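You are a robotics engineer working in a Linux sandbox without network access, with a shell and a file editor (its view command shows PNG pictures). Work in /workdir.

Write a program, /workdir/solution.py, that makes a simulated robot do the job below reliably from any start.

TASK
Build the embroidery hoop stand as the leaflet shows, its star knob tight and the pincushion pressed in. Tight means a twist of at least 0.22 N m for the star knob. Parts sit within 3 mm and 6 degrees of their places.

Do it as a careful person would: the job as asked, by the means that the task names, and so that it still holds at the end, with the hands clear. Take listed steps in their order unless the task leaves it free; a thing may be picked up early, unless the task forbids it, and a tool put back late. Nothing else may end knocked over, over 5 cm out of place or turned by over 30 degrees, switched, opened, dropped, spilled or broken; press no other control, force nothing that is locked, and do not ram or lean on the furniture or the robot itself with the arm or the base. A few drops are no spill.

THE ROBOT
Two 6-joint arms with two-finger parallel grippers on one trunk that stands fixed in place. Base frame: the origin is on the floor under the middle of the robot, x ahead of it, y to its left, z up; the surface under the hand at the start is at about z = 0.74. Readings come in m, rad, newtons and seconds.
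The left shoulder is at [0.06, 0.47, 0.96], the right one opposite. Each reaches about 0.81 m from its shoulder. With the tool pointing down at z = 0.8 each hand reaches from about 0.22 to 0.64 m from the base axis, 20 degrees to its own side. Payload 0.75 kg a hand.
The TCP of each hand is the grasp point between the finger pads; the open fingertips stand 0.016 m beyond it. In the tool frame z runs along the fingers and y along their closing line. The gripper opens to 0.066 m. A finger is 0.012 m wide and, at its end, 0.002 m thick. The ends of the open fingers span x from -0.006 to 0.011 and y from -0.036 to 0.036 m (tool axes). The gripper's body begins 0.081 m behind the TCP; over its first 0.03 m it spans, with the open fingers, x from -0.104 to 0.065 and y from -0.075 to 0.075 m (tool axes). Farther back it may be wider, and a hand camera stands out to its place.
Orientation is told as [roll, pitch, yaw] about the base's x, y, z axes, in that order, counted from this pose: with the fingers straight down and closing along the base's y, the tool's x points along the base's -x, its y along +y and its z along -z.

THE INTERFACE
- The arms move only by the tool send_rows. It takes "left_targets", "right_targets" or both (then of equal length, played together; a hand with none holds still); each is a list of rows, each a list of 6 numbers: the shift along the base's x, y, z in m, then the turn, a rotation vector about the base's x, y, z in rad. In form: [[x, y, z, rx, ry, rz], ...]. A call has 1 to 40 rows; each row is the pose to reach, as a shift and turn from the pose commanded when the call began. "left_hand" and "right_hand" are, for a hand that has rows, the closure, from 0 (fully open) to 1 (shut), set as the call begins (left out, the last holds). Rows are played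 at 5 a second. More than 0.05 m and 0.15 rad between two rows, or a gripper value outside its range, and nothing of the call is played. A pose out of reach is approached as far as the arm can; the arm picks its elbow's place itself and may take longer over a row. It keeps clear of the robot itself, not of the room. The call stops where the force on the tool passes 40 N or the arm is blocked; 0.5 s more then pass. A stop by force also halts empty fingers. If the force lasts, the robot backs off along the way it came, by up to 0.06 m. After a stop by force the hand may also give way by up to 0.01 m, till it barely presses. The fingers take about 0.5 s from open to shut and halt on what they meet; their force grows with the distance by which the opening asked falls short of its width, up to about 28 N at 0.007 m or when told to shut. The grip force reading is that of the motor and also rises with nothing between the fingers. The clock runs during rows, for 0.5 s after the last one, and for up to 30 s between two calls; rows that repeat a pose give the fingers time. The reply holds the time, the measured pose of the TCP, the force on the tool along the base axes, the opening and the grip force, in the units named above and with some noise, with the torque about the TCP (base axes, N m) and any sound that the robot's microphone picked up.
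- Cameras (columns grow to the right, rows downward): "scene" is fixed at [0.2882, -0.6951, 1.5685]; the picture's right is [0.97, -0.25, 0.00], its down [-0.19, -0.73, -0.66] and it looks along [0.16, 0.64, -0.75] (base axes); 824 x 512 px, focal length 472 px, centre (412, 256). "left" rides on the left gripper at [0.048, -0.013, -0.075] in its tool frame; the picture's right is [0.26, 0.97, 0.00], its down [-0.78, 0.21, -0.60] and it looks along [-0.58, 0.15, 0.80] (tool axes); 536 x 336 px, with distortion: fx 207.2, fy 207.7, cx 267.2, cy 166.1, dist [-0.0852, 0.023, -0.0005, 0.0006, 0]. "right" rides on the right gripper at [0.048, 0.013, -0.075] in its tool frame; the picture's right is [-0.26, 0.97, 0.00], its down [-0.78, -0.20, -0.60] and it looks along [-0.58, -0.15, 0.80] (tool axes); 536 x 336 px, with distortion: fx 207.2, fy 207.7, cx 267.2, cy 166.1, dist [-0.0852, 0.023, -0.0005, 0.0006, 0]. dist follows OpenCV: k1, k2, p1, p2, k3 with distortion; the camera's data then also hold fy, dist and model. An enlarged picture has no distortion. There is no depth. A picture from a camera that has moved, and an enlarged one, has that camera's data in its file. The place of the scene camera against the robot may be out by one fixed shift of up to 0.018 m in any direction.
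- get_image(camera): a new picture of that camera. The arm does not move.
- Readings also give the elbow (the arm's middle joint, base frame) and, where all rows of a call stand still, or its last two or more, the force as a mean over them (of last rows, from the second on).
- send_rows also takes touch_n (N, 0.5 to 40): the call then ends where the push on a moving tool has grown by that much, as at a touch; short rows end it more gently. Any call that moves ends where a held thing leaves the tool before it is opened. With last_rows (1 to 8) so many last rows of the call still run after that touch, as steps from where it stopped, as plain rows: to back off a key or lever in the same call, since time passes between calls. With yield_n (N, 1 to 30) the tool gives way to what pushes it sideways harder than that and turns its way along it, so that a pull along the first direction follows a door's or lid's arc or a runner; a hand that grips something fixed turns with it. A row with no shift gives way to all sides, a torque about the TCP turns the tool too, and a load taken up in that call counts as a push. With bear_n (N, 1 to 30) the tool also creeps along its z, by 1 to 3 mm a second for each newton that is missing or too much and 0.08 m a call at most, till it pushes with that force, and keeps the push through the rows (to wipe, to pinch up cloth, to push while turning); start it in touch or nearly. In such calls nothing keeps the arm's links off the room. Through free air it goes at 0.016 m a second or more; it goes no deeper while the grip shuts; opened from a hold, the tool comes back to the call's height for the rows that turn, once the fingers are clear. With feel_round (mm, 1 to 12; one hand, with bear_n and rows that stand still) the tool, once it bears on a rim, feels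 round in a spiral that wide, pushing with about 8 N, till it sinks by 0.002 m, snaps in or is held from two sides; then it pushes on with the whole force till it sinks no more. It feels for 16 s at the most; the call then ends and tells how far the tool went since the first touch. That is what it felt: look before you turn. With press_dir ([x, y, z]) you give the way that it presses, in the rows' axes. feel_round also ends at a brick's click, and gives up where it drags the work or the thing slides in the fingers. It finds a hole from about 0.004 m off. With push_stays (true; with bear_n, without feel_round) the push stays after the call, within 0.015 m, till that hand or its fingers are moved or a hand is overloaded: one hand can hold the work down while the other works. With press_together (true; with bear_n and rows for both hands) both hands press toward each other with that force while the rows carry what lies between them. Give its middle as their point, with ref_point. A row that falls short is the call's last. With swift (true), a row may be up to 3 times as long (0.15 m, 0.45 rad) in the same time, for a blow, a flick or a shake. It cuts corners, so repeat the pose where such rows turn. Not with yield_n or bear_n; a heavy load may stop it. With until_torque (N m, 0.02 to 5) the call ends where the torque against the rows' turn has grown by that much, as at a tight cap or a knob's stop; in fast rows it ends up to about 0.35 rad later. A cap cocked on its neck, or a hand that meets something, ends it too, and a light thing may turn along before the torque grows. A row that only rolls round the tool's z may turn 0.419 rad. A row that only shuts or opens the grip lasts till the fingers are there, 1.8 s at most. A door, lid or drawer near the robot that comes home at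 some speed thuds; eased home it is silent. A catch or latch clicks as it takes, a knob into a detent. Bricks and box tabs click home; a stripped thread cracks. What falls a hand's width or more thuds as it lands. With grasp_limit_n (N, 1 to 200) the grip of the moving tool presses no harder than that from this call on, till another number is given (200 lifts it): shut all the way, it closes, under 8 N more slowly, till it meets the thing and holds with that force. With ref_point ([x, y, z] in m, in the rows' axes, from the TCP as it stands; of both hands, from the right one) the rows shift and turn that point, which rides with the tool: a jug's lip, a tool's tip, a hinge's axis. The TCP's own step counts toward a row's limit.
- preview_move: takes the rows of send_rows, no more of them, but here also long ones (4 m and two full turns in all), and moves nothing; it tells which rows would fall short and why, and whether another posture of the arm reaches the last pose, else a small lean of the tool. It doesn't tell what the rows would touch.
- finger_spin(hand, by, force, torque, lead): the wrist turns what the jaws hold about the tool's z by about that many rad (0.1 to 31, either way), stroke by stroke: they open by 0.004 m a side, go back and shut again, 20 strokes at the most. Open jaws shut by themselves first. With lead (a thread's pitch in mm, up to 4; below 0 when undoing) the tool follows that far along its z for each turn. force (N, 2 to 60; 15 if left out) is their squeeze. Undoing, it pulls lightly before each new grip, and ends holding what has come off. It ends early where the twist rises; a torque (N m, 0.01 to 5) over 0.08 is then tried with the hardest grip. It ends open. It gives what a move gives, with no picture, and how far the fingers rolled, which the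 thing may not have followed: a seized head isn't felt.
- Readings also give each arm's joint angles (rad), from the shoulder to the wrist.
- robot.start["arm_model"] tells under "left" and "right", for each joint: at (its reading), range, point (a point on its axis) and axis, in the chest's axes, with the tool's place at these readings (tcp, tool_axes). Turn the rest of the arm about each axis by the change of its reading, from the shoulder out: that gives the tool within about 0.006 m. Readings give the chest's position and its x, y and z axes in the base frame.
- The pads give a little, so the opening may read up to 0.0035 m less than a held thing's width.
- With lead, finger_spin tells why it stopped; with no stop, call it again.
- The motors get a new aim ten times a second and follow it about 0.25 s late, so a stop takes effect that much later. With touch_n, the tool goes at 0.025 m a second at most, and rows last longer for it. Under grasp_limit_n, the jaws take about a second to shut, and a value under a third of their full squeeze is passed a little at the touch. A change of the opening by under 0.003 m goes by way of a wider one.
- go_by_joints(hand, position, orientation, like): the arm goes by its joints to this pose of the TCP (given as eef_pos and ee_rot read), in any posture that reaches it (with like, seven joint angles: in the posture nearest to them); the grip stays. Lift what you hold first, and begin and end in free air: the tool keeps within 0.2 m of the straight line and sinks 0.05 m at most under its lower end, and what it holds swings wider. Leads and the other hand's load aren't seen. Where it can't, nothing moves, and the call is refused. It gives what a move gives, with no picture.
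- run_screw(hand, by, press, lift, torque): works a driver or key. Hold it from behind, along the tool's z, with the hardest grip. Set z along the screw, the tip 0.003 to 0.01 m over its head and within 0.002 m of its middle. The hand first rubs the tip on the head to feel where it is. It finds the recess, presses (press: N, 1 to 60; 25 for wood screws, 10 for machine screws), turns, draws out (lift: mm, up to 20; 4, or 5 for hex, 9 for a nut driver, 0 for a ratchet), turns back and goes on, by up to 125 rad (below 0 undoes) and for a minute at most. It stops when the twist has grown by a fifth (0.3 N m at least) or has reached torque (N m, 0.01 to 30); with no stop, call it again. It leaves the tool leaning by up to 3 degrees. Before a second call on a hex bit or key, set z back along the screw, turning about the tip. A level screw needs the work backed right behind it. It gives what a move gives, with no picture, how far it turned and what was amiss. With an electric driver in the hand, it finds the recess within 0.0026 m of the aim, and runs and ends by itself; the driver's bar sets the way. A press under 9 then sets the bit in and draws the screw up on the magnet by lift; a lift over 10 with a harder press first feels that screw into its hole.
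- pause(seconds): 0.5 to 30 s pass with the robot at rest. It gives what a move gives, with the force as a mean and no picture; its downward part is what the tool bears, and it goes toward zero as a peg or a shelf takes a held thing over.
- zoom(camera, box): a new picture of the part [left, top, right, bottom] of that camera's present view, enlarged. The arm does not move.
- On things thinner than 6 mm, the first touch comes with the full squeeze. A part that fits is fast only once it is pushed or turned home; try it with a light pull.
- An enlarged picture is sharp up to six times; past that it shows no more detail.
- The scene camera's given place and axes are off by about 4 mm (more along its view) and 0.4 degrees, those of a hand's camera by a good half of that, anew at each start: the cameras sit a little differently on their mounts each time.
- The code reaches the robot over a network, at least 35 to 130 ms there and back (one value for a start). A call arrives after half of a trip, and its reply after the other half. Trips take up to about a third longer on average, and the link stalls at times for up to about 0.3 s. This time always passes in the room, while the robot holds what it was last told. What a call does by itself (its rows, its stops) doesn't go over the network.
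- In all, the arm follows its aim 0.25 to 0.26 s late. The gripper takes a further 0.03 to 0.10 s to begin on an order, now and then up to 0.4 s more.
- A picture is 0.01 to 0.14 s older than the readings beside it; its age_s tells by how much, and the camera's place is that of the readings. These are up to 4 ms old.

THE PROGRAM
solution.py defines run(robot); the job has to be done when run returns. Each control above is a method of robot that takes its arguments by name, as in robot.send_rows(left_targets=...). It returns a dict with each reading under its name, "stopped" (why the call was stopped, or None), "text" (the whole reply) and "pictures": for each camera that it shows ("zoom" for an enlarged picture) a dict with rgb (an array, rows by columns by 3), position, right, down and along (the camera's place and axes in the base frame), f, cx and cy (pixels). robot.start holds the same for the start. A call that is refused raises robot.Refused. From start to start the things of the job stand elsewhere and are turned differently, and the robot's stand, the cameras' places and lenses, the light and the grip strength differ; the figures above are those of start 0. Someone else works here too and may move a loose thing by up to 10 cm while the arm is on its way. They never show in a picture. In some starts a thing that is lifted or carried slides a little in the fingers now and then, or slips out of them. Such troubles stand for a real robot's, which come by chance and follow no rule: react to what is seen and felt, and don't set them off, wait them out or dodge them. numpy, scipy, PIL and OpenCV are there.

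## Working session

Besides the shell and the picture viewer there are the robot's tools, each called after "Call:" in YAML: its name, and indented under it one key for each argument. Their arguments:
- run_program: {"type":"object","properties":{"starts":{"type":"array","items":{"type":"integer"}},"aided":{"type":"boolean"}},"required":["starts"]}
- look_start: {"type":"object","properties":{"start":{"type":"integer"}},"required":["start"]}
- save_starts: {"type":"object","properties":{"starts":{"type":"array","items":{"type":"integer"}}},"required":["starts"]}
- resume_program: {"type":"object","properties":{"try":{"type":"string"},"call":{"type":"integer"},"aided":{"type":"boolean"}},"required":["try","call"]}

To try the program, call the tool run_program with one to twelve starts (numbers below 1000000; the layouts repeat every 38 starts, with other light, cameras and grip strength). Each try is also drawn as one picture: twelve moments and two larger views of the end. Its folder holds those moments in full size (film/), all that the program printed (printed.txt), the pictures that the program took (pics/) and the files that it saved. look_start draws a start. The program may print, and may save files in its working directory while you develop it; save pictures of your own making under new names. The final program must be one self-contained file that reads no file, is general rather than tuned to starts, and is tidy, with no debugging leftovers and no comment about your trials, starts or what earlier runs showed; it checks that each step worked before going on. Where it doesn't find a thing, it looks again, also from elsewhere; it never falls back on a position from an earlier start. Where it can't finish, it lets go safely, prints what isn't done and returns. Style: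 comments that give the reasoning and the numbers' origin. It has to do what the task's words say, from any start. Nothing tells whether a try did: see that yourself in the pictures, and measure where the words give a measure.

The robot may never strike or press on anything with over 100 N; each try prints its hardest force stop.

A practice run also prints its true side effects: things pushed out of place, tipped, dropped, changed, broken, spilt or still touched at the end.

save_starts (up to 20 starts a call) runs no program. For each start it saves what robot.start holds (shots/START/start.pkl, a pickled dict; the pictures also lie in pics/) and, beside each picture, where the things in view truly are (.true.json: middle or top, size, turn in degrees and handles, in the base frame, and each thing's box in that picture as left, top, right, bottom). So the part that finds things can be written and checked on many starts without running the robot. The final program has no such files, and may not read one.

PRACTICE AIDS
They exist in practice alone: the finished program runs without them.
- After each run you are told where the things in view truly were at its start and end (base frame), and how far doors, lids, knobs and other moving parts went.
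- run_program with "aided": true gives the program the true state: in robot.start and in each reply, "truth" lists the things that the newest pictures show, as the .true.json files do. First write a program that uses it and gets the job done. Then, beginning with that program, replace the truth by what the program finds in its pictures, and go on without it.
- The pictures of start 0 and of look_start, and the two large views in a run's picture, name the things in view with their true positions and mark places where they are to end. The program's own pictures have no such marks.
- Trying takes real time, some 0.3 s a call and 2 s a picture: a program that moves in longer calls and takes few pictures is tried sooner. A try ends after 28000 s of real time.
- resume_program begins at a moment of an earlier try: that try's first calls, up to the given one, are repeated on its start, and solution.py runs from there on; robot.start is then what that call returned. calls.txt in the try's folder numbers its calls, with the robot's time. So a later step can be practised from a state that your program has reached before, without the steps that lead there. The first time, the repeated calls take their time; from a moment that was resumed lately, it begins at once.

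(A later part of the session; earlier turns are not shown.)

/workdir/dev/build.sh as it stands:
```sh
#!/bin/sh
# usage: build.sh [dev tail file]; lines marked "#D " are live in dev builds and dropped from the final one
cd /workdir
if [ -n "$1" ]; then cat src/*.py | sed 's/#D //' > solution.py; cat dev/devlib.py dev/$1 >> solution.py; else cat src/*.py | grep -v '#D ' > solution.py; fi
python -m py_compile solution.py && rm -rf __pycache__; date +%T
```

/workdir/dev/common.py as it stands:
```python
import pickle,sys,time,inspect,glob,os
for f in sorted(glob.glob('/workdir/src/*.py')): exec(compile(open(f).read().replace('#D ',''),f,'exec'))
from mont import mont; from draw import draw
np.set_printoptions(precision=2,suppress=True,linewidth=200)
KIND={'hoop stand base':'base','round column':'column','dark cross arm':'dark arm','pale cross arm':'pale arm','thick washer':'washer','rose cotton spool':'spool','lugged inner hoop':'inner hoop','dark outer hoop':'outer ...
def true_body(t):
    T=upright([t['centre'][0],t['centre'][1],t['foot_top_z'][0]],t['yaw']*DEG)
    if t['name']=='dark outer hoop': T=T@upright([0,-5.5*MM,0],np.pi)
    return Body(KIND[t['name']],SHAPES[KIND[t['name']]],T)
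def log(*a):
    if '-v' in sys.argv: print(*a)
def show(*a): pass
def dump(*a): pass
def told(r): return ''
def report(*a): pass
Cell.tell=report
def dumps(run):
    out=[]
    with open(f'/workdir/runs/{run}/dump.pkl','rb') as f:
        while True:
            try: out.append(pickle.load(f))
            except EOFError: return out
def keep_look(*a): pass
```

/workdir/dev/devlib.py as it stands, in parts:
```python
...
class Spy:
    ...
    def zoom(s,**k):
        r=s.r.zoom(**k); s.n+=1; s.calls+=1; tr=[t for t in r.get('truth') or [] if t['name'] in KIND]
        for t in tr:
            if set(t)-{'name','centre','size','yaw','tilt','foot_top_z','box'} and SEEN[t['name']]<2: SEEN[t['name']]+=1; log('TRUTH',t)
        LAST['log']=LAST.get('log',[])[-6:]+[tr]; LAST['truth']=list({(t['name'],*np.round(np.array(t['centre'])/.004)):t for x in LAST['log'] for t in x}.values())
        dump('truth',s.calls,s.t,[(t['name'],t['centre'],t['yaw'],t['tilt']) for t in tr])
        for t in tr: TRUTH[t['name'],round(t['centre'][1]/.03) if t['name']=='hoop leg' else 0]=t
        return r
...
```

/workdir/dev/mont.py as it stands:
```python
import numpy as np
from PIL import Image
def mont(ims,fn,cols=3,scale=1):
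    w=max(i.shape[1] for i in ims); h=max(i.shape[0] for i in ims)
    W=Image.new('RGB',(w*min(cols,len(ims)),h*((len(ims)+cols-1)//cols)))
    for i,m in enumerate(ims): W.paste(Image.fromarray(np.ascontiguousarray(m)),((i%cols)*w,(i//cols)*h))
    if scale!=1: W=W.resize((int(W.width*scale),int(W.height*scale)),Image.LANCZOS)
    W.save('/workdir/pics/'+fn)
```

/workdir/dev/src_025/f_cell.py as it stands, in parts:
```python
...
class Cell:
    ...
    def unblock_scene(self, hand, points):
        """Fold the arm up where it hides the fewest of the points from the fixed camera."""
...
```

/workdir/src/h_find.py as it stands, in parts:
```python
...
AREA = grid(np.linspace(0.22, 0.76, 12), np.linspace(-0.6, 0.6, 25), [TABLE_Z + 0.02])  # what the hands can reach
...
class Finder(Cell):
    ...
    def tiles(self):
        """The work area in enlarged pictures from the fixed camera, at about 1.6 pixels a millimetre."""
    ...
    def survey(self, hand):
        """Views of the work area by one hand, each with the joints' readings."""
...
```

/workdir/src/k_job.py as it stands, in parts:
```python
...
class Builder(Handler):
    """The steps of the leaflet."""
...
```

```bash
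cd /workdir; grep -n "guess\|orient\|calibr\|mount" runs/026_start42/log.txt | head -46 | cut -c1-150 | awk 'NR<=18 && NR%3!=1 {next} {print}' ; grep STOCK runs/026_start42/log.txt; cd dev; python - <<'E'
from common import *
from PIL import Image
fs=sorted(glob.glob('/workdir/runs/026_start42/pics/*zoom.png'))[:16]
mont([cv2.resize(np.array(Image.open(f).convert('RGB')),(400,250),interpolation=cv2.INTER_AREA) for f in fs],'a.png',4)
E
```

```text
5:      guess board 0.218 0.74 459 paint 0.54 [ 509.18 -356.07  747.16] tilt 1
8:      guess board 0.116 0.75 341 paint 0.36 [515.93 208.93 738.77] tilt 1
11:      guess board 0.181 0.74 459 paint 0.00 [ 509.17 -356.07  747.17] tilt 1
14:      guess board 0.116 0.74 341 paint 0.36 [516.07 209.03 738.72] tilt 1
17:      guess base 0.121 0.76 717 paint 0.57 [532.07 -75.06 787.85] tilt 0
20:      guess base 0.096 0.76 717 paint 0.57 [532.05 -75.07 787.86] tilt 0
23:mount [-1.59  2.03  2.85  0.09 -0.02 -0.17] [  0.8  352.13]
24:mount [-0.55 -0.12  0.75 -0.07 -0.    0.14] [  0.83 341.05]
25:   orient left 0.80 87 [21.24  7.79  0.75  0.43 -0.1  -1.35] [18.87 21.2  21.55  2.57  3.9   2.94]
26:   orient left 0.57 126 [ 5.63  2.79  2.75 -0.43  1.29  0.49] [7.87 5.03 4.06 1.44 1.38 0.49]
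27:   orient left 0.53 147 [-9.88 19.22 10.34 -2.88  0.89 -0.44] [7.87 7.07 5.31 1.37 1.02 1.07]
28:   orient left 0.69 74 [ 1.67 10.92 -2.25 -0.76  0.86  0.08] [6.28 7.35 6.29 1.22 0.82 0.96]
29:   orient left 0.59 144 [ 1.8   9.28 -5.33 -1.23  0.4  -0.84] [3.84 3.65 3.67 0.75 0.92 0.5 ]
30:   orient left 0.53 170 [ 6.23  6.92  3.22 -1.    1.73 -0.25] [3.18 3.44 3.24 0.77 0.82 0.53]
31:   orient left 0.53 167 [ -9.79  -2.12 -15.33  -1.15   0.37   0.79] [7.63 6.75 2.57 1.13 1.57 0.43]
32:   orient left 0.54 158 [-4.75  0.06 -7.3  -0.5   0.87  0.34] [7.92 7.03 3.11 1.19 1.57 0.45]
33:   orient left 0.57 126 [ 8.34  2.1   2.27 -0.19  0.59  0.53] [5.87 4.64 3.84 1.13 0.77 0.42]
34:   orient left 0.50 160 [-1.2   3.87  2.16 -0.74 -0.11 -0.28] [1.77 2.73 1.97 0.54 0.53 0.49]
35:   orient left 0.59 142 [ 2.92  5.29 -4.2  -0.72  0.36 -0.8 ] [2.14 2.49 2.51 0.56 0.63 0.4 ]
36:   orient left 0.53 171 [ 5.73  2.35  4.04 -0.32  1.11 -0.02] [1.65 1.84 1.68 0.48 0.48 0.38]
37:   orient left 0.53 167 [-6.04 -7.92 -7.64 -0.31 -0.22  0.56] [2.31 2.77 1.93 0.59 0.57 0.37]
38:   orient left 0.54 158 [-3.79 -5.99 -2.22  0.11 -0.04  0.27] [2.43 2.92 2.25 0.61 0.58 0.38]
39:   orient left 0.69 74 [23.19 14.24  1.91 -0.08  0.23 -1.21] [19.43 20.33 19.5   3.59  2.64  3.12]
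40:   orient left 0.58 144 [ 3.85  7.35 -7.01 -1.22  0.27 -1.01] [4.41 4.59 4.45 1.03 1.08 0.55]
41:   orient left 0.53 170 [ 3.87 -0.59  3.   -1.03  1.74 -0.27] [3.77 6.56 5.81 0.98 1.05 0.56]
42:   orient left 0.54 168 [ -6.53 -13.99 -19.06  -1.78  -0.09   0.85] [ 9.4  11.15  5.37  1.81  1.89  0.56]
43:   orient left 0.54 158 [  2.79 -12.    -6.88  -0.81   0.6    0.27] [10.48 12.48  7.02  1.88  1.99  0.59]
44:   orient left 0.79 87 [ 1.31 -9.32  0.54  1.36  0.08 -0.68] [5.63 8.31 7.83 1.29 1.14 0.92]
45:   orient left 0.57 126 [ 8.53  1.93  1.9  -0.07  0.62  0.52] [5.9  4.68 3.85 1.12 0.77 0.42]
46:   orient left 0.53 151 [-1.93 10.93 17.2  -1.92  1.51 -1.42] [2.78 3.16 2.89 0.74 0.68 0.53]
47:   orient left 0.59 142 [ 1.28  8.41 -6.   -1.17  0.32 -0.62] [3.87 3.72 3.66 0.75 0.92 0.51]
48:   orient left 0.53 171 [ 6.43  2.48  5.25 -0.18  1.24  0.31] [2.   2.27 2.92 0.53 0.53 0.42]
49:   orient left 0.53 167 [-9.53 -6.07 -9.32 -0.73 -0.57  0.88] [3.24 4.5  2.12 0.78 0.84 0.39]
50:   orient left 0.54 158 [-6.97 -3.58 -3.47 -0.25 -0.33  0.6 ] [3.33 4.89 2.61 0.82 0.84 0.39]
STOCK board 0.83 [  0. -10.  -0.] tilt 0/0; board 0.79 [-0. 10.  0.] tilt 0/0; base 0.86 [ -0. -10.   2.] tilt 0/0; outer hoop 0.86 [  0. -11.  -0.] tilt 0/0; inner hoop 0.62 [ 7.  3. -7.] tilt 0/0; pincushion 0.85 [  1. -11.  -0.] tilt 0/0; spool 0.76 [ -0. -10.   0.] tilt 0/0; dark arm 0.64 [ 1. 10. -2.] tilt 179/0; knob 0.83 [  0. -10.   0.] tilt 0/0; column 0.81 [  0. -11.  -0.] tilt 0/0; leg 0.79 [  0. -11.  -0.] tilt 0/0; leg 0.78 [  0. -11.  -0.] tilt 0/0; leg 0.73 [  0. -11.  -0.] tilt 0/0; leg 0.67 [  0. -11.  -0.] tilt 0/0; pale arm 0.66 [ 2. 10. -1.] tilt 1/0; washer 0.74 [  0. -11.  -0.] tilt 0/0
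```

View /workdir/pics/a.png

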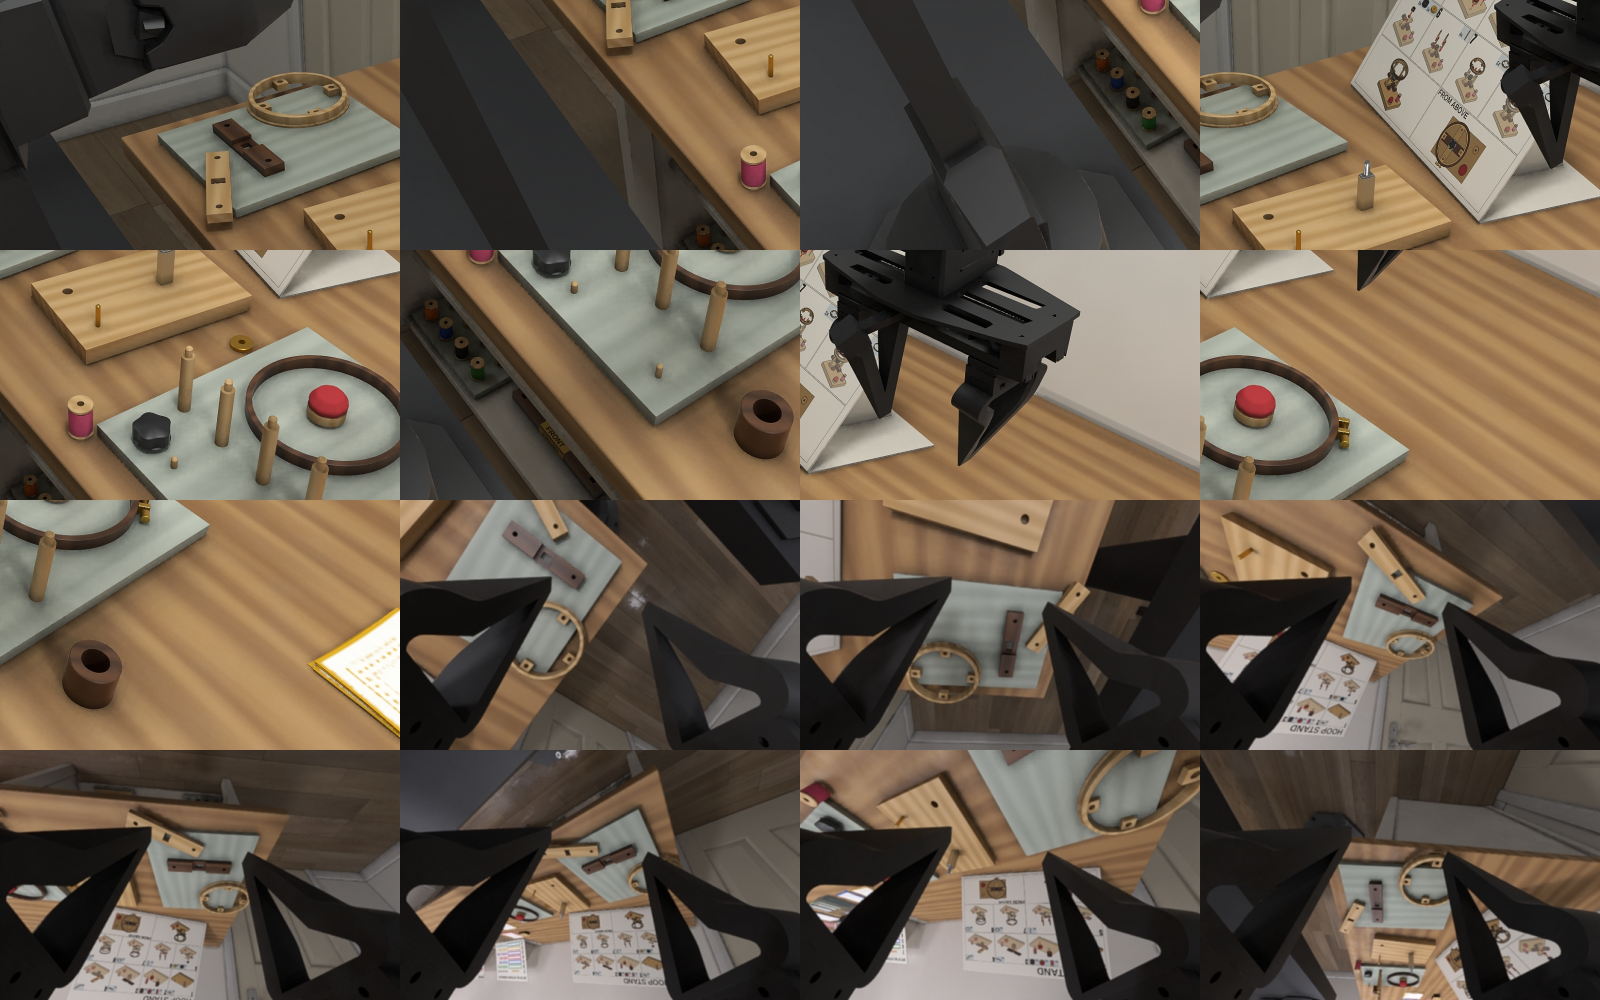

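```bash
cd /workdir; cat > dev/e13.py <<'E'
def run(robot):
    c=Builder(Spy(robot)); c.seat_camera=lambda *a:0; c.keep=lambda v:v
    for h in c.hands: c.unblock_scene(h,AREA)
    c.tiles()
    for h in c.hands: c.survey(h)
E
cp -r src dev/src_026; sh dev/build.sh e13.py
```

```text
04:03:16
```

Call:
run_program:
  starts: [47,116,121,119,79,80,88,91,95,125,127,126]
  aided: true

```text
start 47: the program ran to its end; ended at 69 s after 47 calls; force stops 0; side effects: none; picture: runs/030_start47/film.png
truly, at the start (base frame, m): hoop stand base middle [0.529, -0.034, 0.785], turned 162.0 degrees; round column middle [0.368, -0.252, 0.774], turned -113.0 degrees; dark cross arm middle [0.41, 0.27, 0.763], turned -90.0 degrees; pale cross arm middle [0.347, 0.27, 0.763], turned -90.0 degrees; thick washer middle [0.31, -0.418, 0.743], turned 111.0 degrees; rose cotton spool middle [0.47, -0.47, 0.76], turned -176.0 degrees; lugged inner hoop middle [0.57, 0.341, 0.764], turned 92.0 degrees; dark outer hoop middle [0.537, -0.311, 0.763], turned -147.0 degrees; hoop leg middle [0.43, -0.204, 0.791], turned -96.0 degrees; hoop leg middle [0.423, -0.263, 0.791], turned -97.0 degrees; hoop leg middle [0.417, -0.323, 0.791], turned -97.0 degrees; hoop leg middle [0.41, -0.382, 0.791], turned -97.0 degrees; star knob middle [0.315, -0.311, 0.754], turned 124.0 degrees; pincushion middle [0.321, -0.083, 0.761], turned 11.0 degrees; leg parts board middle [0.48, -0.3, 0.755], turned -96.0 degrees; hoop parts board middle [0.475, 0.27, 0.748], turned -90.0 degrees
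truly, at the end (base frame, m): hoop stand base middle [0.529, -0.034, 0.785], turned 162.0 degrees; round column middle [0.368, -0.252, 0.774], turned -113.0 degrees; dark cross arm middle [0.41, 0.27, 0.763], turned -90.0 degrees; pale cross arm middle [0.347, 0.27, 0.763], turned -90.0 degrees; thick washer middle [0.31, -0.418, 0.743], turned 111.0 degrees; rose cotton spool middle [0.47, -0.47, 0.76], turned -176.0 degrees; lugged inner hoop middle [0.57, 0.341, 0.764], turned 92.0 degrees; dark outer hoop middle [0.537, -0.311, 0.763], turned -147.0 degrees; hoop leg middle [0.43, -0.204, 0.791], turned -96.0 degrees; hoop leg middle [0.423, -0.263, 0.791], turned -97.0 degrees; hoop leg middle [0.417, -0.323, 0.791], turned -97.0 degrees; hoop leg middle [0.41, -0.382, 0.791], turned -97.0 degrees; star knob middle [0.315, -0.311, 0.754], turned 124.0 degrees; pincushion middle [0.321, -0.083, 0.761], turned 11.0 degrees; leg parts board middle [0.48, -0.3, 0.755], turned -96.0 degrees; hoop parts board middle [0.475, 0.27, 0.748], turned -90.0 degrees

start 116: the program ran to its end; ended at 67 s after 50 calls; force stops 0; side effects: none; picture: runs/030_start116/film.png
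truly, at the start (base frame, m): hoop stand base middle [0.568, -0.073, 0.785], turned -123.0 degrees; round column middle [0.368, 0.0, 0.758], turned 169.0 degrees; dark cross arm middle [0.482, 0.21, 0.763], turned -92.0 degrees; pale cross arm middle [0.413, 0.238, 0.763], turned 95.0 degrees; thick washer middle [0.406, -0.307, 0.759], turned 166.0 degrees; rose cotton spool middle [0.378, -0.462, 0.76], turned -83.0 degrees; lugged inner hoop middle [0.597, 0.177, 0.764], turned 86.0 degrees; dark outer hoop middle [0.605, -0.353, 0.763], turned -141.0 degrees; hoop leg middle [0.487, -0.258, 0.791], turned -90.0 degrees; hoop leg middle [0.486, -0.318, 0.791], turned -90.0 degrees; hoop leg middle [0.486, -0.378, 0.791], turned -90.0 degrees; hoop leg middle [0.485, -0.438, 0.791], turned -90.0 degrees; star knob middle [0.392, -0.086, 0.751], turned -6.0 degrees; pincushion middle [0.601, -0.349, 0.768], turned -90.0 degrees; leg parts board middle [0.546, -0.348, 0.755], turned -90.0 degrees; hoop parts board middle [0.547, 0.208, 0.748], turned -92.0 degrees
truly, at the end (base frame, m): hoop stand base middle [0.568, -0.073, 0.785], turned -123.0 degrees; round column middle [0.368, 0.0, 0.758], turned 169.0 degrees; dark cross arm middle [0.482, 0.21, 0.763], turned -92.0 degrees; pale cross arm middle [0.413, 0.238, 0.763], turned 95.0 degrees; thick washer middle [0.406, -0.307, 0.759], turned 166.0 degrees; rose cotton spool middle [0.378, -0.462, 0.76], turned -83.0 degrees; lugged inner hoop middle [0.597, 0.177, 0.764], turned 86.0 degrees; dark outer hoop middle [0.605, -0.353, 0.763], turned -141.0 degrees; hoop leg middle [0.487, -0.258, 0.791], turned -90.0 degrees; hoop leg middle [0.486, -0.318, 0.791], turned -90.0 degrees; hoop leg middle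 [0.486, -0.378, 0.791], turned -90.0 degrees; hoop leg middle [0.485, -0.438, 0.791], turned -90.0 degrees; star knob middle [0.392, -0.086, 0.751], turned -6.0 degrees; pincushion middle [0.601, -0.349, 0.768], turned -90.0 degrees; leg parts board middle [0.546, -0.348, 0.755], turned -90.0 degrees

start 121: the program ran to its end; ended at 68 s after 44 calls; force stops 0; side effects: none; picture: runs/030_start121/film.png
truly, at the start (base frame, m): hoop stand base middle [0.505, 0.03, 0.785], turned -90.0 degrees; round column middle [0.32, 0.112, 0.758], turned -72.0 degrees; dark cross arm middle [0.395, 0.073, 0.747], turned -90.0 degrees; pale cross arm middle [0.343, 0.308, 0.763], turned -90.0 degrees; thick washer middle [0.328, -0.081, 0.743], turned -50.0 degrees; rose cotton spool middle [0.409, -0.399, 0.76], turned -95.0 degrees; lugged inner hoop middle [0.511, 0.309, 0.764], turned -56.0 degrees; dark outer hoop middle [0.554, -0.249, 0.763], turned -140.0 degrees; hoop leg middle [0.435, -0.155, 0.791], turned -90.0 degrees; hoop leg middle [0.435, -0.215, 0.791], turned -90.0 degrees; hoop leg middle [0.435, -0.275, 0.791], turned -90.0 degrees; hoop leg middle [0.435, -0.335, 0.791], turned -90.0 degrees; star knob middle [0.33, -0.201, 0.753], turned 18.0 degrees; pincushion middle [0.627, 0.012, 0.761], turned 69.0 degrees; hoop parts board middle [0.471, 0.308, 0.748], turned -90.0 degrees; leg parts board middle [0.495, -0.245, 0.755], turned -90.0 degrees
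truly, at the end (base frame, m): hoop stand base middle [0.505, 0.03, 0.785], turned -90.0 degrees; round column middle [0.32, 0.112, 0.758], turned -72.0 degrees; dark cross arm middle [0.395, 0.073, 0.747], turned -90.0 degrees; pale cross arm middle [0.343, 0.308, 0.763], turned -90.0 degrees; thick washer middle [0.328, -0.081, 0.743], turned -50.0 degrees; rose cotton spool middle [0.409, -0.399, 0.76], turned -95.0 degrees; lugged inner hoop middle [0.511, 0.309, 0.764], turned -56.0 degrees; dark outer hoop middle [0.554, -0.249, 0.763], turned -140.0 degrees; hoop leg middle [0.435, -0.155, 0.791], turned -90.0 degrees; hoop leg middle [0.435, -0.215, 0.791], turned -90.0 degrees; hoop leg middle [0.435, -0.275, 0.791], turned -90.0 degrees; hoop leg middle [0.435, -0.335, 0.791], turned -90.0 degrees; star knob middle [0.33, -0.201, 0.753], turned 18.0 degrees; pincushion middle [0.627, 0.012, 0.761], turned 69.0 degrees; hoop parts board middle [0.471, 0.308, 0.748], turned -90.0 degrees; leg parts board middle [0.495, -0.245, 0.755], turned -90.0 degrees

start 119: the program ran to its end; ended at 65 s after 47 calls; force stops 0; side effects: none; picture: runs/030_start119/film.png
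truly, at the start (base frame, m): hoop stand base middle [0.514, -0.017, 0.785], turned -97.0 degrees; round column middle [0.376, -0.349, 0.774], turned 35.0 degrees; dark cross arm middle [0.599, 0.194, 0.763], turned 179.0 degrees; pale cross arm middle [0.333, 0.274, 0.756], turned -88.0 degrees; thick washer middle [0.383, -0.471, 0.743], turned -151.0 degrees; rose cotton spool middle [0.37, -0.147, 0.76], turned -7.0 degrees; lugged inner hoop middle [0.612, 0.331, 0.762], turned 81.0 degrees; dark outer hoop middle [0.554, -0.299, 0.763], turned -140.0 degrees; hoop leg middle [0.435, -0.205, 0.791], turned -90.0 degrees; hoop leg middle [0.435, -0.265, 0.791], turned -90.0 degrees; hoop leg middle [0.435, -0.325, 0.791], turned -90.0 degrees; hoop leg middle [0.435, -0.385, 0.791], turned -90.0 degrees; star knob middle [0.318, -0.423, 0.751], turned 77.0 degrees; pincushion middle [0.55, -0.295, 0.768], turned -90.0 degrees; hoop parts board middle [0.494, 0.253, 0.748], turned -88.0 degrees; leg parts board middle [0.495, -0.295, 0.755], turned -90.0 degrees
truly, at the end (base frame, m): hoop stand base middle [0.514, -0.017, 0.785], turned -97.0 degrees; round column middle [0.376, -0.349, 0.774], turned 35.0 degrees; dark cross arm middle [0.599, 0.194, 0.763], turned 179.0 degrees; pale cross arm middle [0.333, 0.274, 0.756], turned -88.0 degrees; thick washer middle [0.383, -0.471, 0.743], turned -151.0 degrees; rose cotton spool middle [0.37, -0.147, 0.76], turned -7.0 degrees; lugged inner hoop middle [0.612, 0.331, 0.762], turned 81.0 degrees; dark outer hoop middle [0.554, -0.299, 0.763], turned -140.0 degrees; hoop leg middle [0.435, -0.205, 0.791], turned -90.0 degrees; hoop leg middle [0.435, -0.265, 0.791], turned -90.0 degrees; hoop leg middle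 [0.435, -0.325, 0.791], turned -90.0 degrees; hoop leg middle [0.435, -0.385, 0.791], turned -90.0 degrees; star knob middle [0.318, -0.423, 0.751], turned 77.0 degrees; pincushion middle [0.55, -0.295, 0.768], turned -90.0 degrees; leg parts board middle [0.495, -0.295, 0.755], turned -90.0 degrees; hoop parts board middle [0.494, 0.253, 0.748], turned -88.0 degrees

start 79: the program ran to its end; ended at 60 s after 47 calls; force stops 0; side effects: none; picture: runs/030_start79/film.png
truly, at the start (base frame, m): hoop stand base middle [0.519, 0.007, 0.785], turned -90.0 degrees; round column middle [0.31, -0.234, 0.765], turned 16.0 degrees; dark cross arm middle [0.548, 0.237, 0.763], turned 179.0 degrees; pale cross arm middle [0.357, 0.248, 0.763], turned 141.0 degrees; thick washer middle [0.311, -0.373, 0.743], turned -157.0 degrees; rose cotton spool middle [0.53, -0.151, 0.776], turned 145.0 degrees; lugged inner hoop middle [0.555, 0.363, 0.764], turned 79.0 degrees; dark outer hoop middle [0.575, -0.348, 0.76], turned 125.0 degrees; hoop leg middle [0.423, -0.159, 0.791], turned -92.0 degrees; hoop leg middle [0.422, -0.219, 0.791], turned -92.0 degrees; hoop leg middle [0.42, -0.279, 0.791], turned -92.0 degrees; hoop leg middle [0.418, -0.339, 0.791], turned -92.0 degrees; star knob middle [0.388, -0.426, 0.751], turned -52.0 degrees; pincushion middle [0.638, 0.009, 0.761], turned -80.0 degrees; hoop parts board middle [0.482, 0.304, 0.748], turned -89.0 degrees; leg parts board middle [0.481, -0.251, 0.755], turned -92.0 degrees
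truly, at the end (base frame, m): hoop stand base middle [0.519, 0.007, 0.785], turned -90.0 degrees; round column middle [0.31, -0.234, 0.765], turned 16.0 degrees; dark cross arm middle [0.548, 0.237, 0.763], turned 179.0 degrees; pale cross arm middle [0.357, 0.248, 0.763], turned 141.0 degrees; thick washer middle [0.311, -0.373, 0.743], turned -157.0 degrees; rose cotton spool middle [0.53, -0.151, 0.776], turned 145.0 degrees; lugged inner hoop middle [0.555, 0.363, 0.764], turned 79.0 degrees; dark outer hoop middle [0.575, -0.348, 0.76], turned 125.0 degrees; hoop leg middle [0.423, -0.159, 0.791], turned -92.0 degrees; hoop leg middle [0.422, -0.219, 0.791], turned -92.0 degrees; hoop leg middle [0.42, -0.279, 0.791], turned -92.0 degrees; hoop leg middle [0.418, -0.339, 0.791], turned -92.0 degrees; star knob middle [0.388, -0.426, 0.751], turned -52.0 degrees; pincushion middle [0.638, 0.009, 0.761], turned -80.0 degrees; hoop parts board middle [0.482, 0.304, 0.748], turned -89.0 degrees; leg parts board middle [0.481, -0.251, 0.755], turned -92.0 degrees

start 80: the program ran to its end; ended at 66 s after 44 calls; force stops 0; side effects: none; picture: runs/030_start80/film.png
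truly, at the start (base frame, m): hoop stand base middle [0.519, -0.063, 0.785], turned 174.0 degrees; round column middle [0.413, -0.52, 0.758], turned -10.0 degrees; dark cross arm middle [0.424, 0.203, 0.763], turned -88.0 degrees; pale cross arm middle [0.347, 0.133, 0.763], turned -114.0 degrees; thick washer middle [0.57, -0.195, 0.743], turned 179.0 degrees; rose cotton spool middle [0.334, -0.212, 0.76], turned 136.0 degrees; lugged inner hoop middle [0.557, 0.29, 0.764], turned 178.0 degrees; dark outer hoop middle [0.554, -0.349, 0.763], turned -140.0 degrees; hoop leg middle [0.435, -0.255, 0.791], turned -90.0 degrees; hoop leg middle [0.435, -0.315, 0.791], turned -90.0 degrees; hoop leg middle [0.435, -0.375, 0.791], turned -90.0 degrees; hoop leg middle [0.435, -0.435, 0.791], turned -90.0 degrees; star knob middle [0.378, -0.275, 0.767], turned -130.0 degrees; pincushion middle [0.55, -0.345, 0.768], turned -90.0 degrees; leg parts board middle [0.495, -0.345, 0.755], turned -90.0 degrees; hoop parts board middle [0.489, 0.205, 0.748], turned -88.0 degrees
truly, at the end (base frame, m): hoop stand base middle [0.519, -0.063, 0.785], turned 174.0 degrees; round column middle [0.413, -0.52, 0.758], turned -10.0 degrees; dark cross arm middle [0.424, 0.203, 0.763], turned -88.0 degrees; pale cross arm middle [0.347, 0.133, 0.763], turned -114.0 degrees; thick washer middle [0.57, -0.195, 0.743], turned 179.0 degrees; rose cotton spool middle [0.334, -0.212, 0.76], turned 136.0 degrees; lugged inner hoop middle [0.557, 0.29, 0.764], turned 178.0 degrees; dark outer hoop middle [0.554, -0.349, 0.763], turned -140.0 degrees; hoop leg middle [0.435, -0.255, 0.791], turned -90.0 degrees; hoop leg middle [0.435, -0.315, 0.791], turned -90.0 degrees; hoop leg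 middle [0.435, -0.375, 0.791], turned -90.0 degrees; hoop leg middle [0.435, -0.435, 0.791], turned -90.0 degrees; star knob middle [0.378, -0.275, 0.767], turned -130.0 degrees; pincushion middle [0.55, -0.345, 0.768], turned -90.0 degrees; leg parts board middle [0.495, -0.345, 0.755], turned -90.0 degrees; hoop parts board middle [0.489, 0.205, 0.748], turned -88.0 degrees

start 88: the program ran to its end; ended at 65 s after 50 calls; force stops 0; side effects: none; picture: runs/030_start88/film.png
truly, at the start (base frame, m): hoop stand base middle [0.487, 0.04, 0.785], turned 6.0 degrees; round column middle [0.311, -0.125, 0.774], turned 0.0 degrees; dark cross arm middle [0.352, 0.202, 0.763], turned -178.0 degrees; pale cross arm middle [0.329, 0.348, 0.763], turned -107.0 degrees; thick washer middle [0.42, -0.088, 0.743], turned 137.0 degrees; rose cotton spool middle [0.363, -0.422, 0.76], turned -122.0 degrees; lugged inner hoop middle [0.538, 0.375, 0.764], turned -15.0 degrees; dark outer hoop middle [0.499, -0.257, 0.763], turned -143.0 degrees; hoop leg middle [0.386, -0.157, 0.791], turned -93.0 degrees; hoop leg middle [0.383, -0.217, 0.791], turned -93.0 degrees; hoop leg middle [0.38, -0.277, 0.791], turned -93.0 degrees; hoop leg middle [0.377, -0.337, 0.791], turned -93.0 degrees; star knob middle [0.263, -0.331, 0.759], turned -92.0 degrees; pincushion middle [0.496, -0.253, 0.768], turned -93.0 degrees; hoop parts board middle [0.469, 0.29, 0.748], turned -88.0 degrees; leg parts board middle [0.441, -0.25, 0.755], turned -93.0 degrees
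truly, at the end (base frame, m): hoop stand base middle [0.487, 0.04, 0.785], turned 6.0 degrees; round column middle [0.311, -0.125, 0.774], turned 0.0 degrees; dark cross arm middle [0.352, 0.202, 0.763], turned -178.0 degrees; pale cross arm middle [0.329, 0.348, 0.763], turned -107.0 degrees; thick washer middle [0.42, -0.088, 0.743], turned 137.0 degrees; rose cotton spool middle [0.363, -0.422, 0.76], turned -122.0 degrees; lugged inner hoop middle [0.538, 0.375, 0.764], turned -15.0 degrees; dark outer hoop middle [0.499, -0.257, 0.763], turned -143.0 degrees; hoop leg middle [0.386, -0.157, 0.791], turned -93.0 degrees; hoop leg middle [0.383, -0.217, 0.791], turned -93.0 degrees; hoop leg middle [0.38, -0.277, 0.791], turned -93.0 degrees; hoop leg middle [0.377, -0.337, 0.791], turned -93.0 degrees; star knob middle [0.263, -0.331, 0.759], turned -92.0 degrees; pincushion middle [0.496, -0.253, 0.768], turned -93.0 degrees; hoop parts board middle [0.469, 0.29, 0.748], turned -88.0 degrees; leg parts board middle [0.441, -0.25, 0.755], turned -93.0 degrees

start 91: the program ran to its end; ended at 64 s after 44 calls; force stops 0; side effects: none; picture: runs/030_start91/film.png
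truly, at the start (base frame, m): hoop stand base middle [0.514, 0.025, 0.785], turned -88.0 degrees; round column middle [0.377, -0.375, 0.758], turned 57.0 degrees; dark cross arm middle [0.395, 0.382, 0.763], turned -31.0 degrees; pale cross arm middle [0.367, 0.094, 0.747], turned 65.0 degrees; thick washer middle [0.631, -0.07, 0.743], turned 58.0 degrees; rose cotton spool middle [0.309, -0.223, 0.76], turned 5.0 degrees; lugged inner hoop middle [0.605, 0.383, 0.764], turned 172.0 degrees; dark outer hoop middle [0.558, -0.232, 0.763], turned -140.0 degrees; hoop leg middle [0.44, -0.138, 0.791], turned -90.0 degrees; hoop leg middle [0.44, -0.198, 0.791], turned -90.0 degrees; hoop leg middle [0.44, -0.258, 0.791], turned -90.0 degrees; hoop leg middle [0.44, -0.318, 0.791], turned -90.0 degrees; star knob middle [0.316, -0.053, 0.751], turned 51.0 degrees; pincushion middle [0.489, -0.41, 0.761], turned 167.0 degrees; leg parts board middle [0.5, -0.228, 0.755], turned -90.0 degrees
truly, at the end (base frame, m): hoop stand base middle [0.514, 0.025, 0.785], turned -88.0 degrees; round column middle [0.377, -0.375, 0.758], turned 57.0 degrees; dark cross arm middle [0.395, 0.382, 0.763], turned -31.0 degrees; pale cross arm middle [0.367, 0.094, 0.747], turned 65.0 degrees; thick washer middle [0.631, -0.07, 0.743], turned 58.0 degrees; rose cotton spool middle [0.309, -0.223, 0.76], turned 5.0 degrees; lugged inner hoop middle [0.605, 0.383, 0.764], turned 172.0 degrees; dark outer hoop middle [0.558, -0.232, 0.763], turned -140.0 degrees; hoop leg middle [0.44, -0.138, 0.791], turned -90.0 degrees; hoop leg middle [0.44, -0.198, 0.791], turned -90.0 degrees; hoop leg middle [0.44, -0.258, 0.791], turned -90.0 degrees; hoop leg middle [0.44, -0.318, 0.791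], turned -90.0 degrees; star knob middle [0.316, -0.053, 0.751], turned 51.0 degrees; pincushion middle [0.489, -0.41, 0.761], turned 167.0 degrees; hoop parts board middle [0.51, 0.317, 0.748], turned -86.0 degrees; leg parts board middle [0.5, -0.228, 0.755], turned -90.0 degrees

start 95: the program ran to its end; ended at 61 s after 49 calls; force stops 0; side effects: none; picture: runs/030_start95/film.png
truly, at the start (base frame, m): hoop stand base middle [0.507, 0.017, 0.785], turned -8.0 degrees; round column middle [0.32, -0.111, 0.758], turned 10.0 degrees; dark cross arm middle [0.425, 0.324, 0.763], turned -95.0 degrees; pale cross arm middle [0.346, 0.296, 0.763], turned -91.0 degrees; thick washer middle [0.396, -0.389, 0.743], turned 68.0 degrees; rose cotton spool middle [0.38, -0.138, 0.776], turned 81.0 degrees; lugged inner hoop middle [0.57, 0.231, 0.764], turned 93.0 degrees; dark outer hoop middle [0.573, -0.239, 0.763], turned 21.0 degrees; hoop leg middle [0.437, -0.129, 0.791], turned -90.0 degrees; hoop leg middle [0.438, -0.189, 0.791], turned -90.0 degrees; hoop leg middle [0.438, -0.249, 0.791], turned -90.0 degrees; hoop leg middle [0.438, -0.309, 0.791], turned -90.0 degrees; star knob middle [0.454, -0.425, 0.751], turned 114.0 degrees; pincushion middle [0.312, -0.34, 0.761], turned -66.0 degrees; leg parts board middle [0.498, -0.219, 0.755], turned -90.0 degrees; hoop parts board middle [0.49, 0.318, 0.748], turned -95.0 degrees
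truly, at the end (base frame, m): hoop stand base middle [0.507, 0.017, 0.785], turned -8.0 degrees; round column middle [0.32, -0.111, 0.758], turned 10.0 degrees; dark cross arm middle [0.425, 0.324, 0.763], turned -95.0 degrees; pale cross arm middle [0.346, 0.296, 0.763], turned -91.0 degrees; thick washer middle [0.396, -0.389, 0.743], turned 68.0 degrees; rose cotton spool middle [0.38, -0.138, 0.776], turned 81.0 degrees; lugged inner hoop middle [0.57, 0.231, 0.764], turned 93.0 degrees; dark outer hoop middle [0.573, -0.239, 0.763], turned 21.0 degrees; hoop leg middle [0.437, -0.129, 0.791], turned -90.0 degrees; hoop leg middle [0.438, -0.189, 0.791], turned -90.0 degrees; hoop leg middle [0.438, -0.249, 0.791], turned -90.0 degrees; hoop leg middle [0.438, -0.309, 0.791], turned -90.0 degrees; star knob middle [0.454, -0.425, 0.751], turned 114.0 degrees; pincushion middle [0.312, -0.34, 0.761], turned -66.0 degrees; hoop parts board middle [0.49, 0.318, 0.748], turned -95.0 degrees; leg parts board middle [0.498, -0.219, 0.755], turned -90.0 degrees

start 125: the program ran to its end; ended at 69 s after 50 calls; force stops 0; side effects: none; picture: runs/030_start125/film.png
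truly, at the start (base frame, m): hoop stand base middle [0.602, 0.129, 0.785], turned -89.0 degrees; round column middle [0.48, -0.298, 0.758], turned -30.0 degrees; dark cross arm middle [0.589, 0.505, 0.763], turned -5.0 degrees; pale cross arm middle [0.41, 0.407, 0.763], turned 117.0 degrees; thick washer middle [0.45, 0.004, 0.743], turned -17.0 degrees; rose cotton spool middle [0.401, -0.103, 0.776], turned 114.0 degrees; lugged inner hoop middle [0.642, 0.346, 0.764], turned -179.0 degrees; dark outer hoop middle [0.649, -0.225, 0.761], turned 151.0 degrees; hoop leg middle [0.486, -0.059, 0.791], turned -90.0 degrees; hoop leg middle [0.486, -0.119, 0.791], turned -90.0 degrees; hoop leg middle [0.486, -0.179, 0.791], turned -90.0 degrees; hoop leg middle [0.486, -0.239, 0.791], turned -90.0 degrees; star knob middle [0.368, -0.182, 0.751], turned 175.0 degrees; pincushion middle [0.422, 0.225, 0.761], turned 101.0 degrees; leg parts board middle [0.546, -0.149, 0.755], turned -90.0 degrees; hoop parts board middle [0.557, 0.405, 0.748], turned -88.0 degrees
truly, at the end (base frame, m): hoop stand base middle [0.602, 0.129, 0.785], turned -89.0 degrees; round column middle [0.48, -0.298, 0.758], turned -30.0 degrees; dark cross arm middle [0.589, 0.505, 0.763], turned -5.0 degrees; pale cross arm middle [0.41, 0.407, 0.763], turned 117.0 degrees; thick washer middle [0.45, 0.004, 0.743], turned -17.0 degrees; rose cotton spool middle [0.401, -0.103, 0.776], turned 114.0 degrees; lugged inner hoop middle [0.642, 0.346, 0.764], turned -179.0 degrees; dark outer hoop middle [0.649, -0.225, 0.761], turned 151.0 degrees; hoop leg middle [0.486, -0.059, 0.791], turned -90.0 degrees; hoop leg middle [0.486, -0.119, 0.791], turned -90.0 degrees; hoop leg middle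 [0.486, -0.179, 0.791], turned -90.0 degrees; hoop leg middle [0.486, -0.239, 0.791], turned -90.0 degrees; star knob middle [0.368, -0.182, 0.751], turned 175.0 degrees; pincushion middle [0.422, 0.225, 0.761], turned 101.0 degrees; hoop parts board middle [0.557, 0.405, 0.748], turned -88.0 degrees

start 127: the program ran to its end; ended at 63 s after 47 calls; force stops 0; side effects: none; picture: runs/030_start127/film.png
truly, at the start (base frame, m): hoop stand base middle [0.521, 0.037, 0.785], turned -22.0 degrees; round column middle [0.379, -0.434, 0.758], turned 92.0 degrees; dark cross arm middle [0.432, 0.298, 0.763], turned -89.0 degrees; pale cross arm middle [0.369, 0.296, 0.763], turned -89.0 degrees; thick washer middle [0.357, -0.375, 0.751], turned 64.0 degrees; rose cotton spool middle [0.325, -0.325, 0.76], turned -137.0 degrees; lugged inner hoop middle [0.585, 0.31, 0.764], turned -93.0 degrees; dark outer hoop middle [0.554, -0.249, 0.763], turned -140.0 degrees; hoop leg middle [0.435, -0.155, 0.791], turned -90.0 degrees; hoop leg middle [0.435, -0.215, 0.791], turned -90.0 degrees; hoop leg middle [0.435, -0.275, 0.791], turned -90.0 degrees; hoop leg middle [0.435, -0.335, 0.791], turned -90.0 degrees; star knob middle [0.319, -0.092, 0.751], turned -109.0 degrees; pincushion middle [0.55, -0.245, 0.768], turned -90.0 degrees; hoop parts board middle [0.497, 0.299, 0.748], turned -89.0 degrees; leg parts board middle [0.495, -0.245, 0.755], turned -90.0 degrees
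truly, at the end (base frame, m): hoop stand base middle [0.521, 0.037, 0.785], turned -22.0 degrees; round column middle [0.379, -0.434, 0.758], turned 92.0 degrees; dark cross arm middle [0.432, 0.298, 0.763], turned -89.0 degrees; pale cross arm middle [0.369, 0.296, 0.763], turned -89.0 degrees; thick washer middle [0.357, -0.375, 0.751], turned 64.0 degrees; rose cotton spool middle [0.325, -0.325, 0.76], turned -137.0 degrees; lugged inner hoop middle [0.585, 0.31, 0.764], turned -93.0 degrees; dark outer hoop middle [0.554, -0.249, 0.763], turned -140.0 degrees; hoop leg middle [0.435, -0.155, 0.791], turned -90.0 degrees; hoop leg middle [0.435, -0.215, 0.791], turned -90.0 degrees; hoop leg middle [0.435, -0.275, 0.791], turned -90.0 degrees; hoop leg middle [0.435, -0.335, 0.791], turned -90.0 degrees; star knob middle [0.319, -0.092, 0.751], turned -109.0 degrees; pincushion middle [0.55, -0.245, 0.768], turned -90.0 degrees; hoop parts board middle [0.497, 0.299, 0.748], turned -89.0 degrees; leg parts board middle [0.495, -0.245, 0.755], turned -90.0 degrees

start 126: the program ran to its end; ended at 65 s after 47 calls; force stops 0; side effects: none; picture: runs/030_start126/film.png
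truly, at the start (base frame, m): hoop stand base middle [0.487, 0.04, 0.785], turned 6.0 degrees; round column middle [0.311, -0.125, 0.774], turned 0.0 degrees; dark cross arm middle [0.352, 0.202, 0.763], turned -178.0 degrees; pale cross arm middle [0.329, 0.348, 0.763], turned -107.0 degrees; thick washer middle [0.42, -0.088, 0.743], turned 137.0 degrees; rose cotton spool middle [0.363, -0.422, 0.76], turned -122.0 degrees; lugged inner hoop middle [0.538, 0.375, 0.764], turned -15.0 degrees; dark outer hoop middle [0.499, -0.257, 0.763], turned -143.0 degrees; hoop leg middle [0.386, -0.157, 0.791], turned -93.0 degrees; hoop leg middle [0.383, -0.217, 0.791], turned -93.0 degrees; hoop leg middle [0.38, -0.277, 0.791], turned -93.0 degrees; hoop leg middle [0.377, -0.337, 0.791], turned -93.0 degrees; star knob middle [0.263, -0.331, 0.759], turned -92.0 degrees; pincushion middle [0.496, -0.253, 0.768], turned -93.0 degrees; hoop parts board middle [0.469, 0.29, 0.748], turned -88.0 degrees; leg parts board middle [0.441, -0.25, 0.755], turned -93.0 degrees
truly, at the end (base frame, m): hoop stand base middle [0.487, 0.04, 0.785], turned 6.0 degrees; round column middle [0.311, -0.125, 0.774], turned 0.0 degrees; dark cross arm middle [0.352, 0.202, 0.763], turned -178.0 degrees; pale cross arm middle [0.329, 0.348, 0.763], turned -107.0 degrees; thick washer middle [0.42, -0.088, 0.743], turned 137.0 degrees; rose cotton spool middle [0.363, -0.422, 0.76], turned -122.0 degrees; lugged inner hoop middle [0.538, 0.375, 0.764], turned -15.0 degrees; dark outer hoop middle [0.499, -0.257, 0.763], turned -143.0 degrees; hoop leg middle [0.386, -0.157, 0.791], turned -93.0 degrees; hoop leg middle [0.383, -0.217, 0.791], turned -93.0 degrees; hoop leg middle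 [0.38, -0.277, 0.791], turned -93.0 degrees; hoop leg middle [0.377, -0.337, 0.791], turned -93.0 degrees; star knob middle [0.263, -0.331, 0.759], turned -92.0 degrees; pincushion middle [0.496, -0.253, 0.768], turned -93.0 degrees; hoop parts board middle [0.469, 0.29, 0.748], turned -88.0 degrees; leg parts board middle [0.441, -0.25, 0.755], turned -93.0 degrees
```

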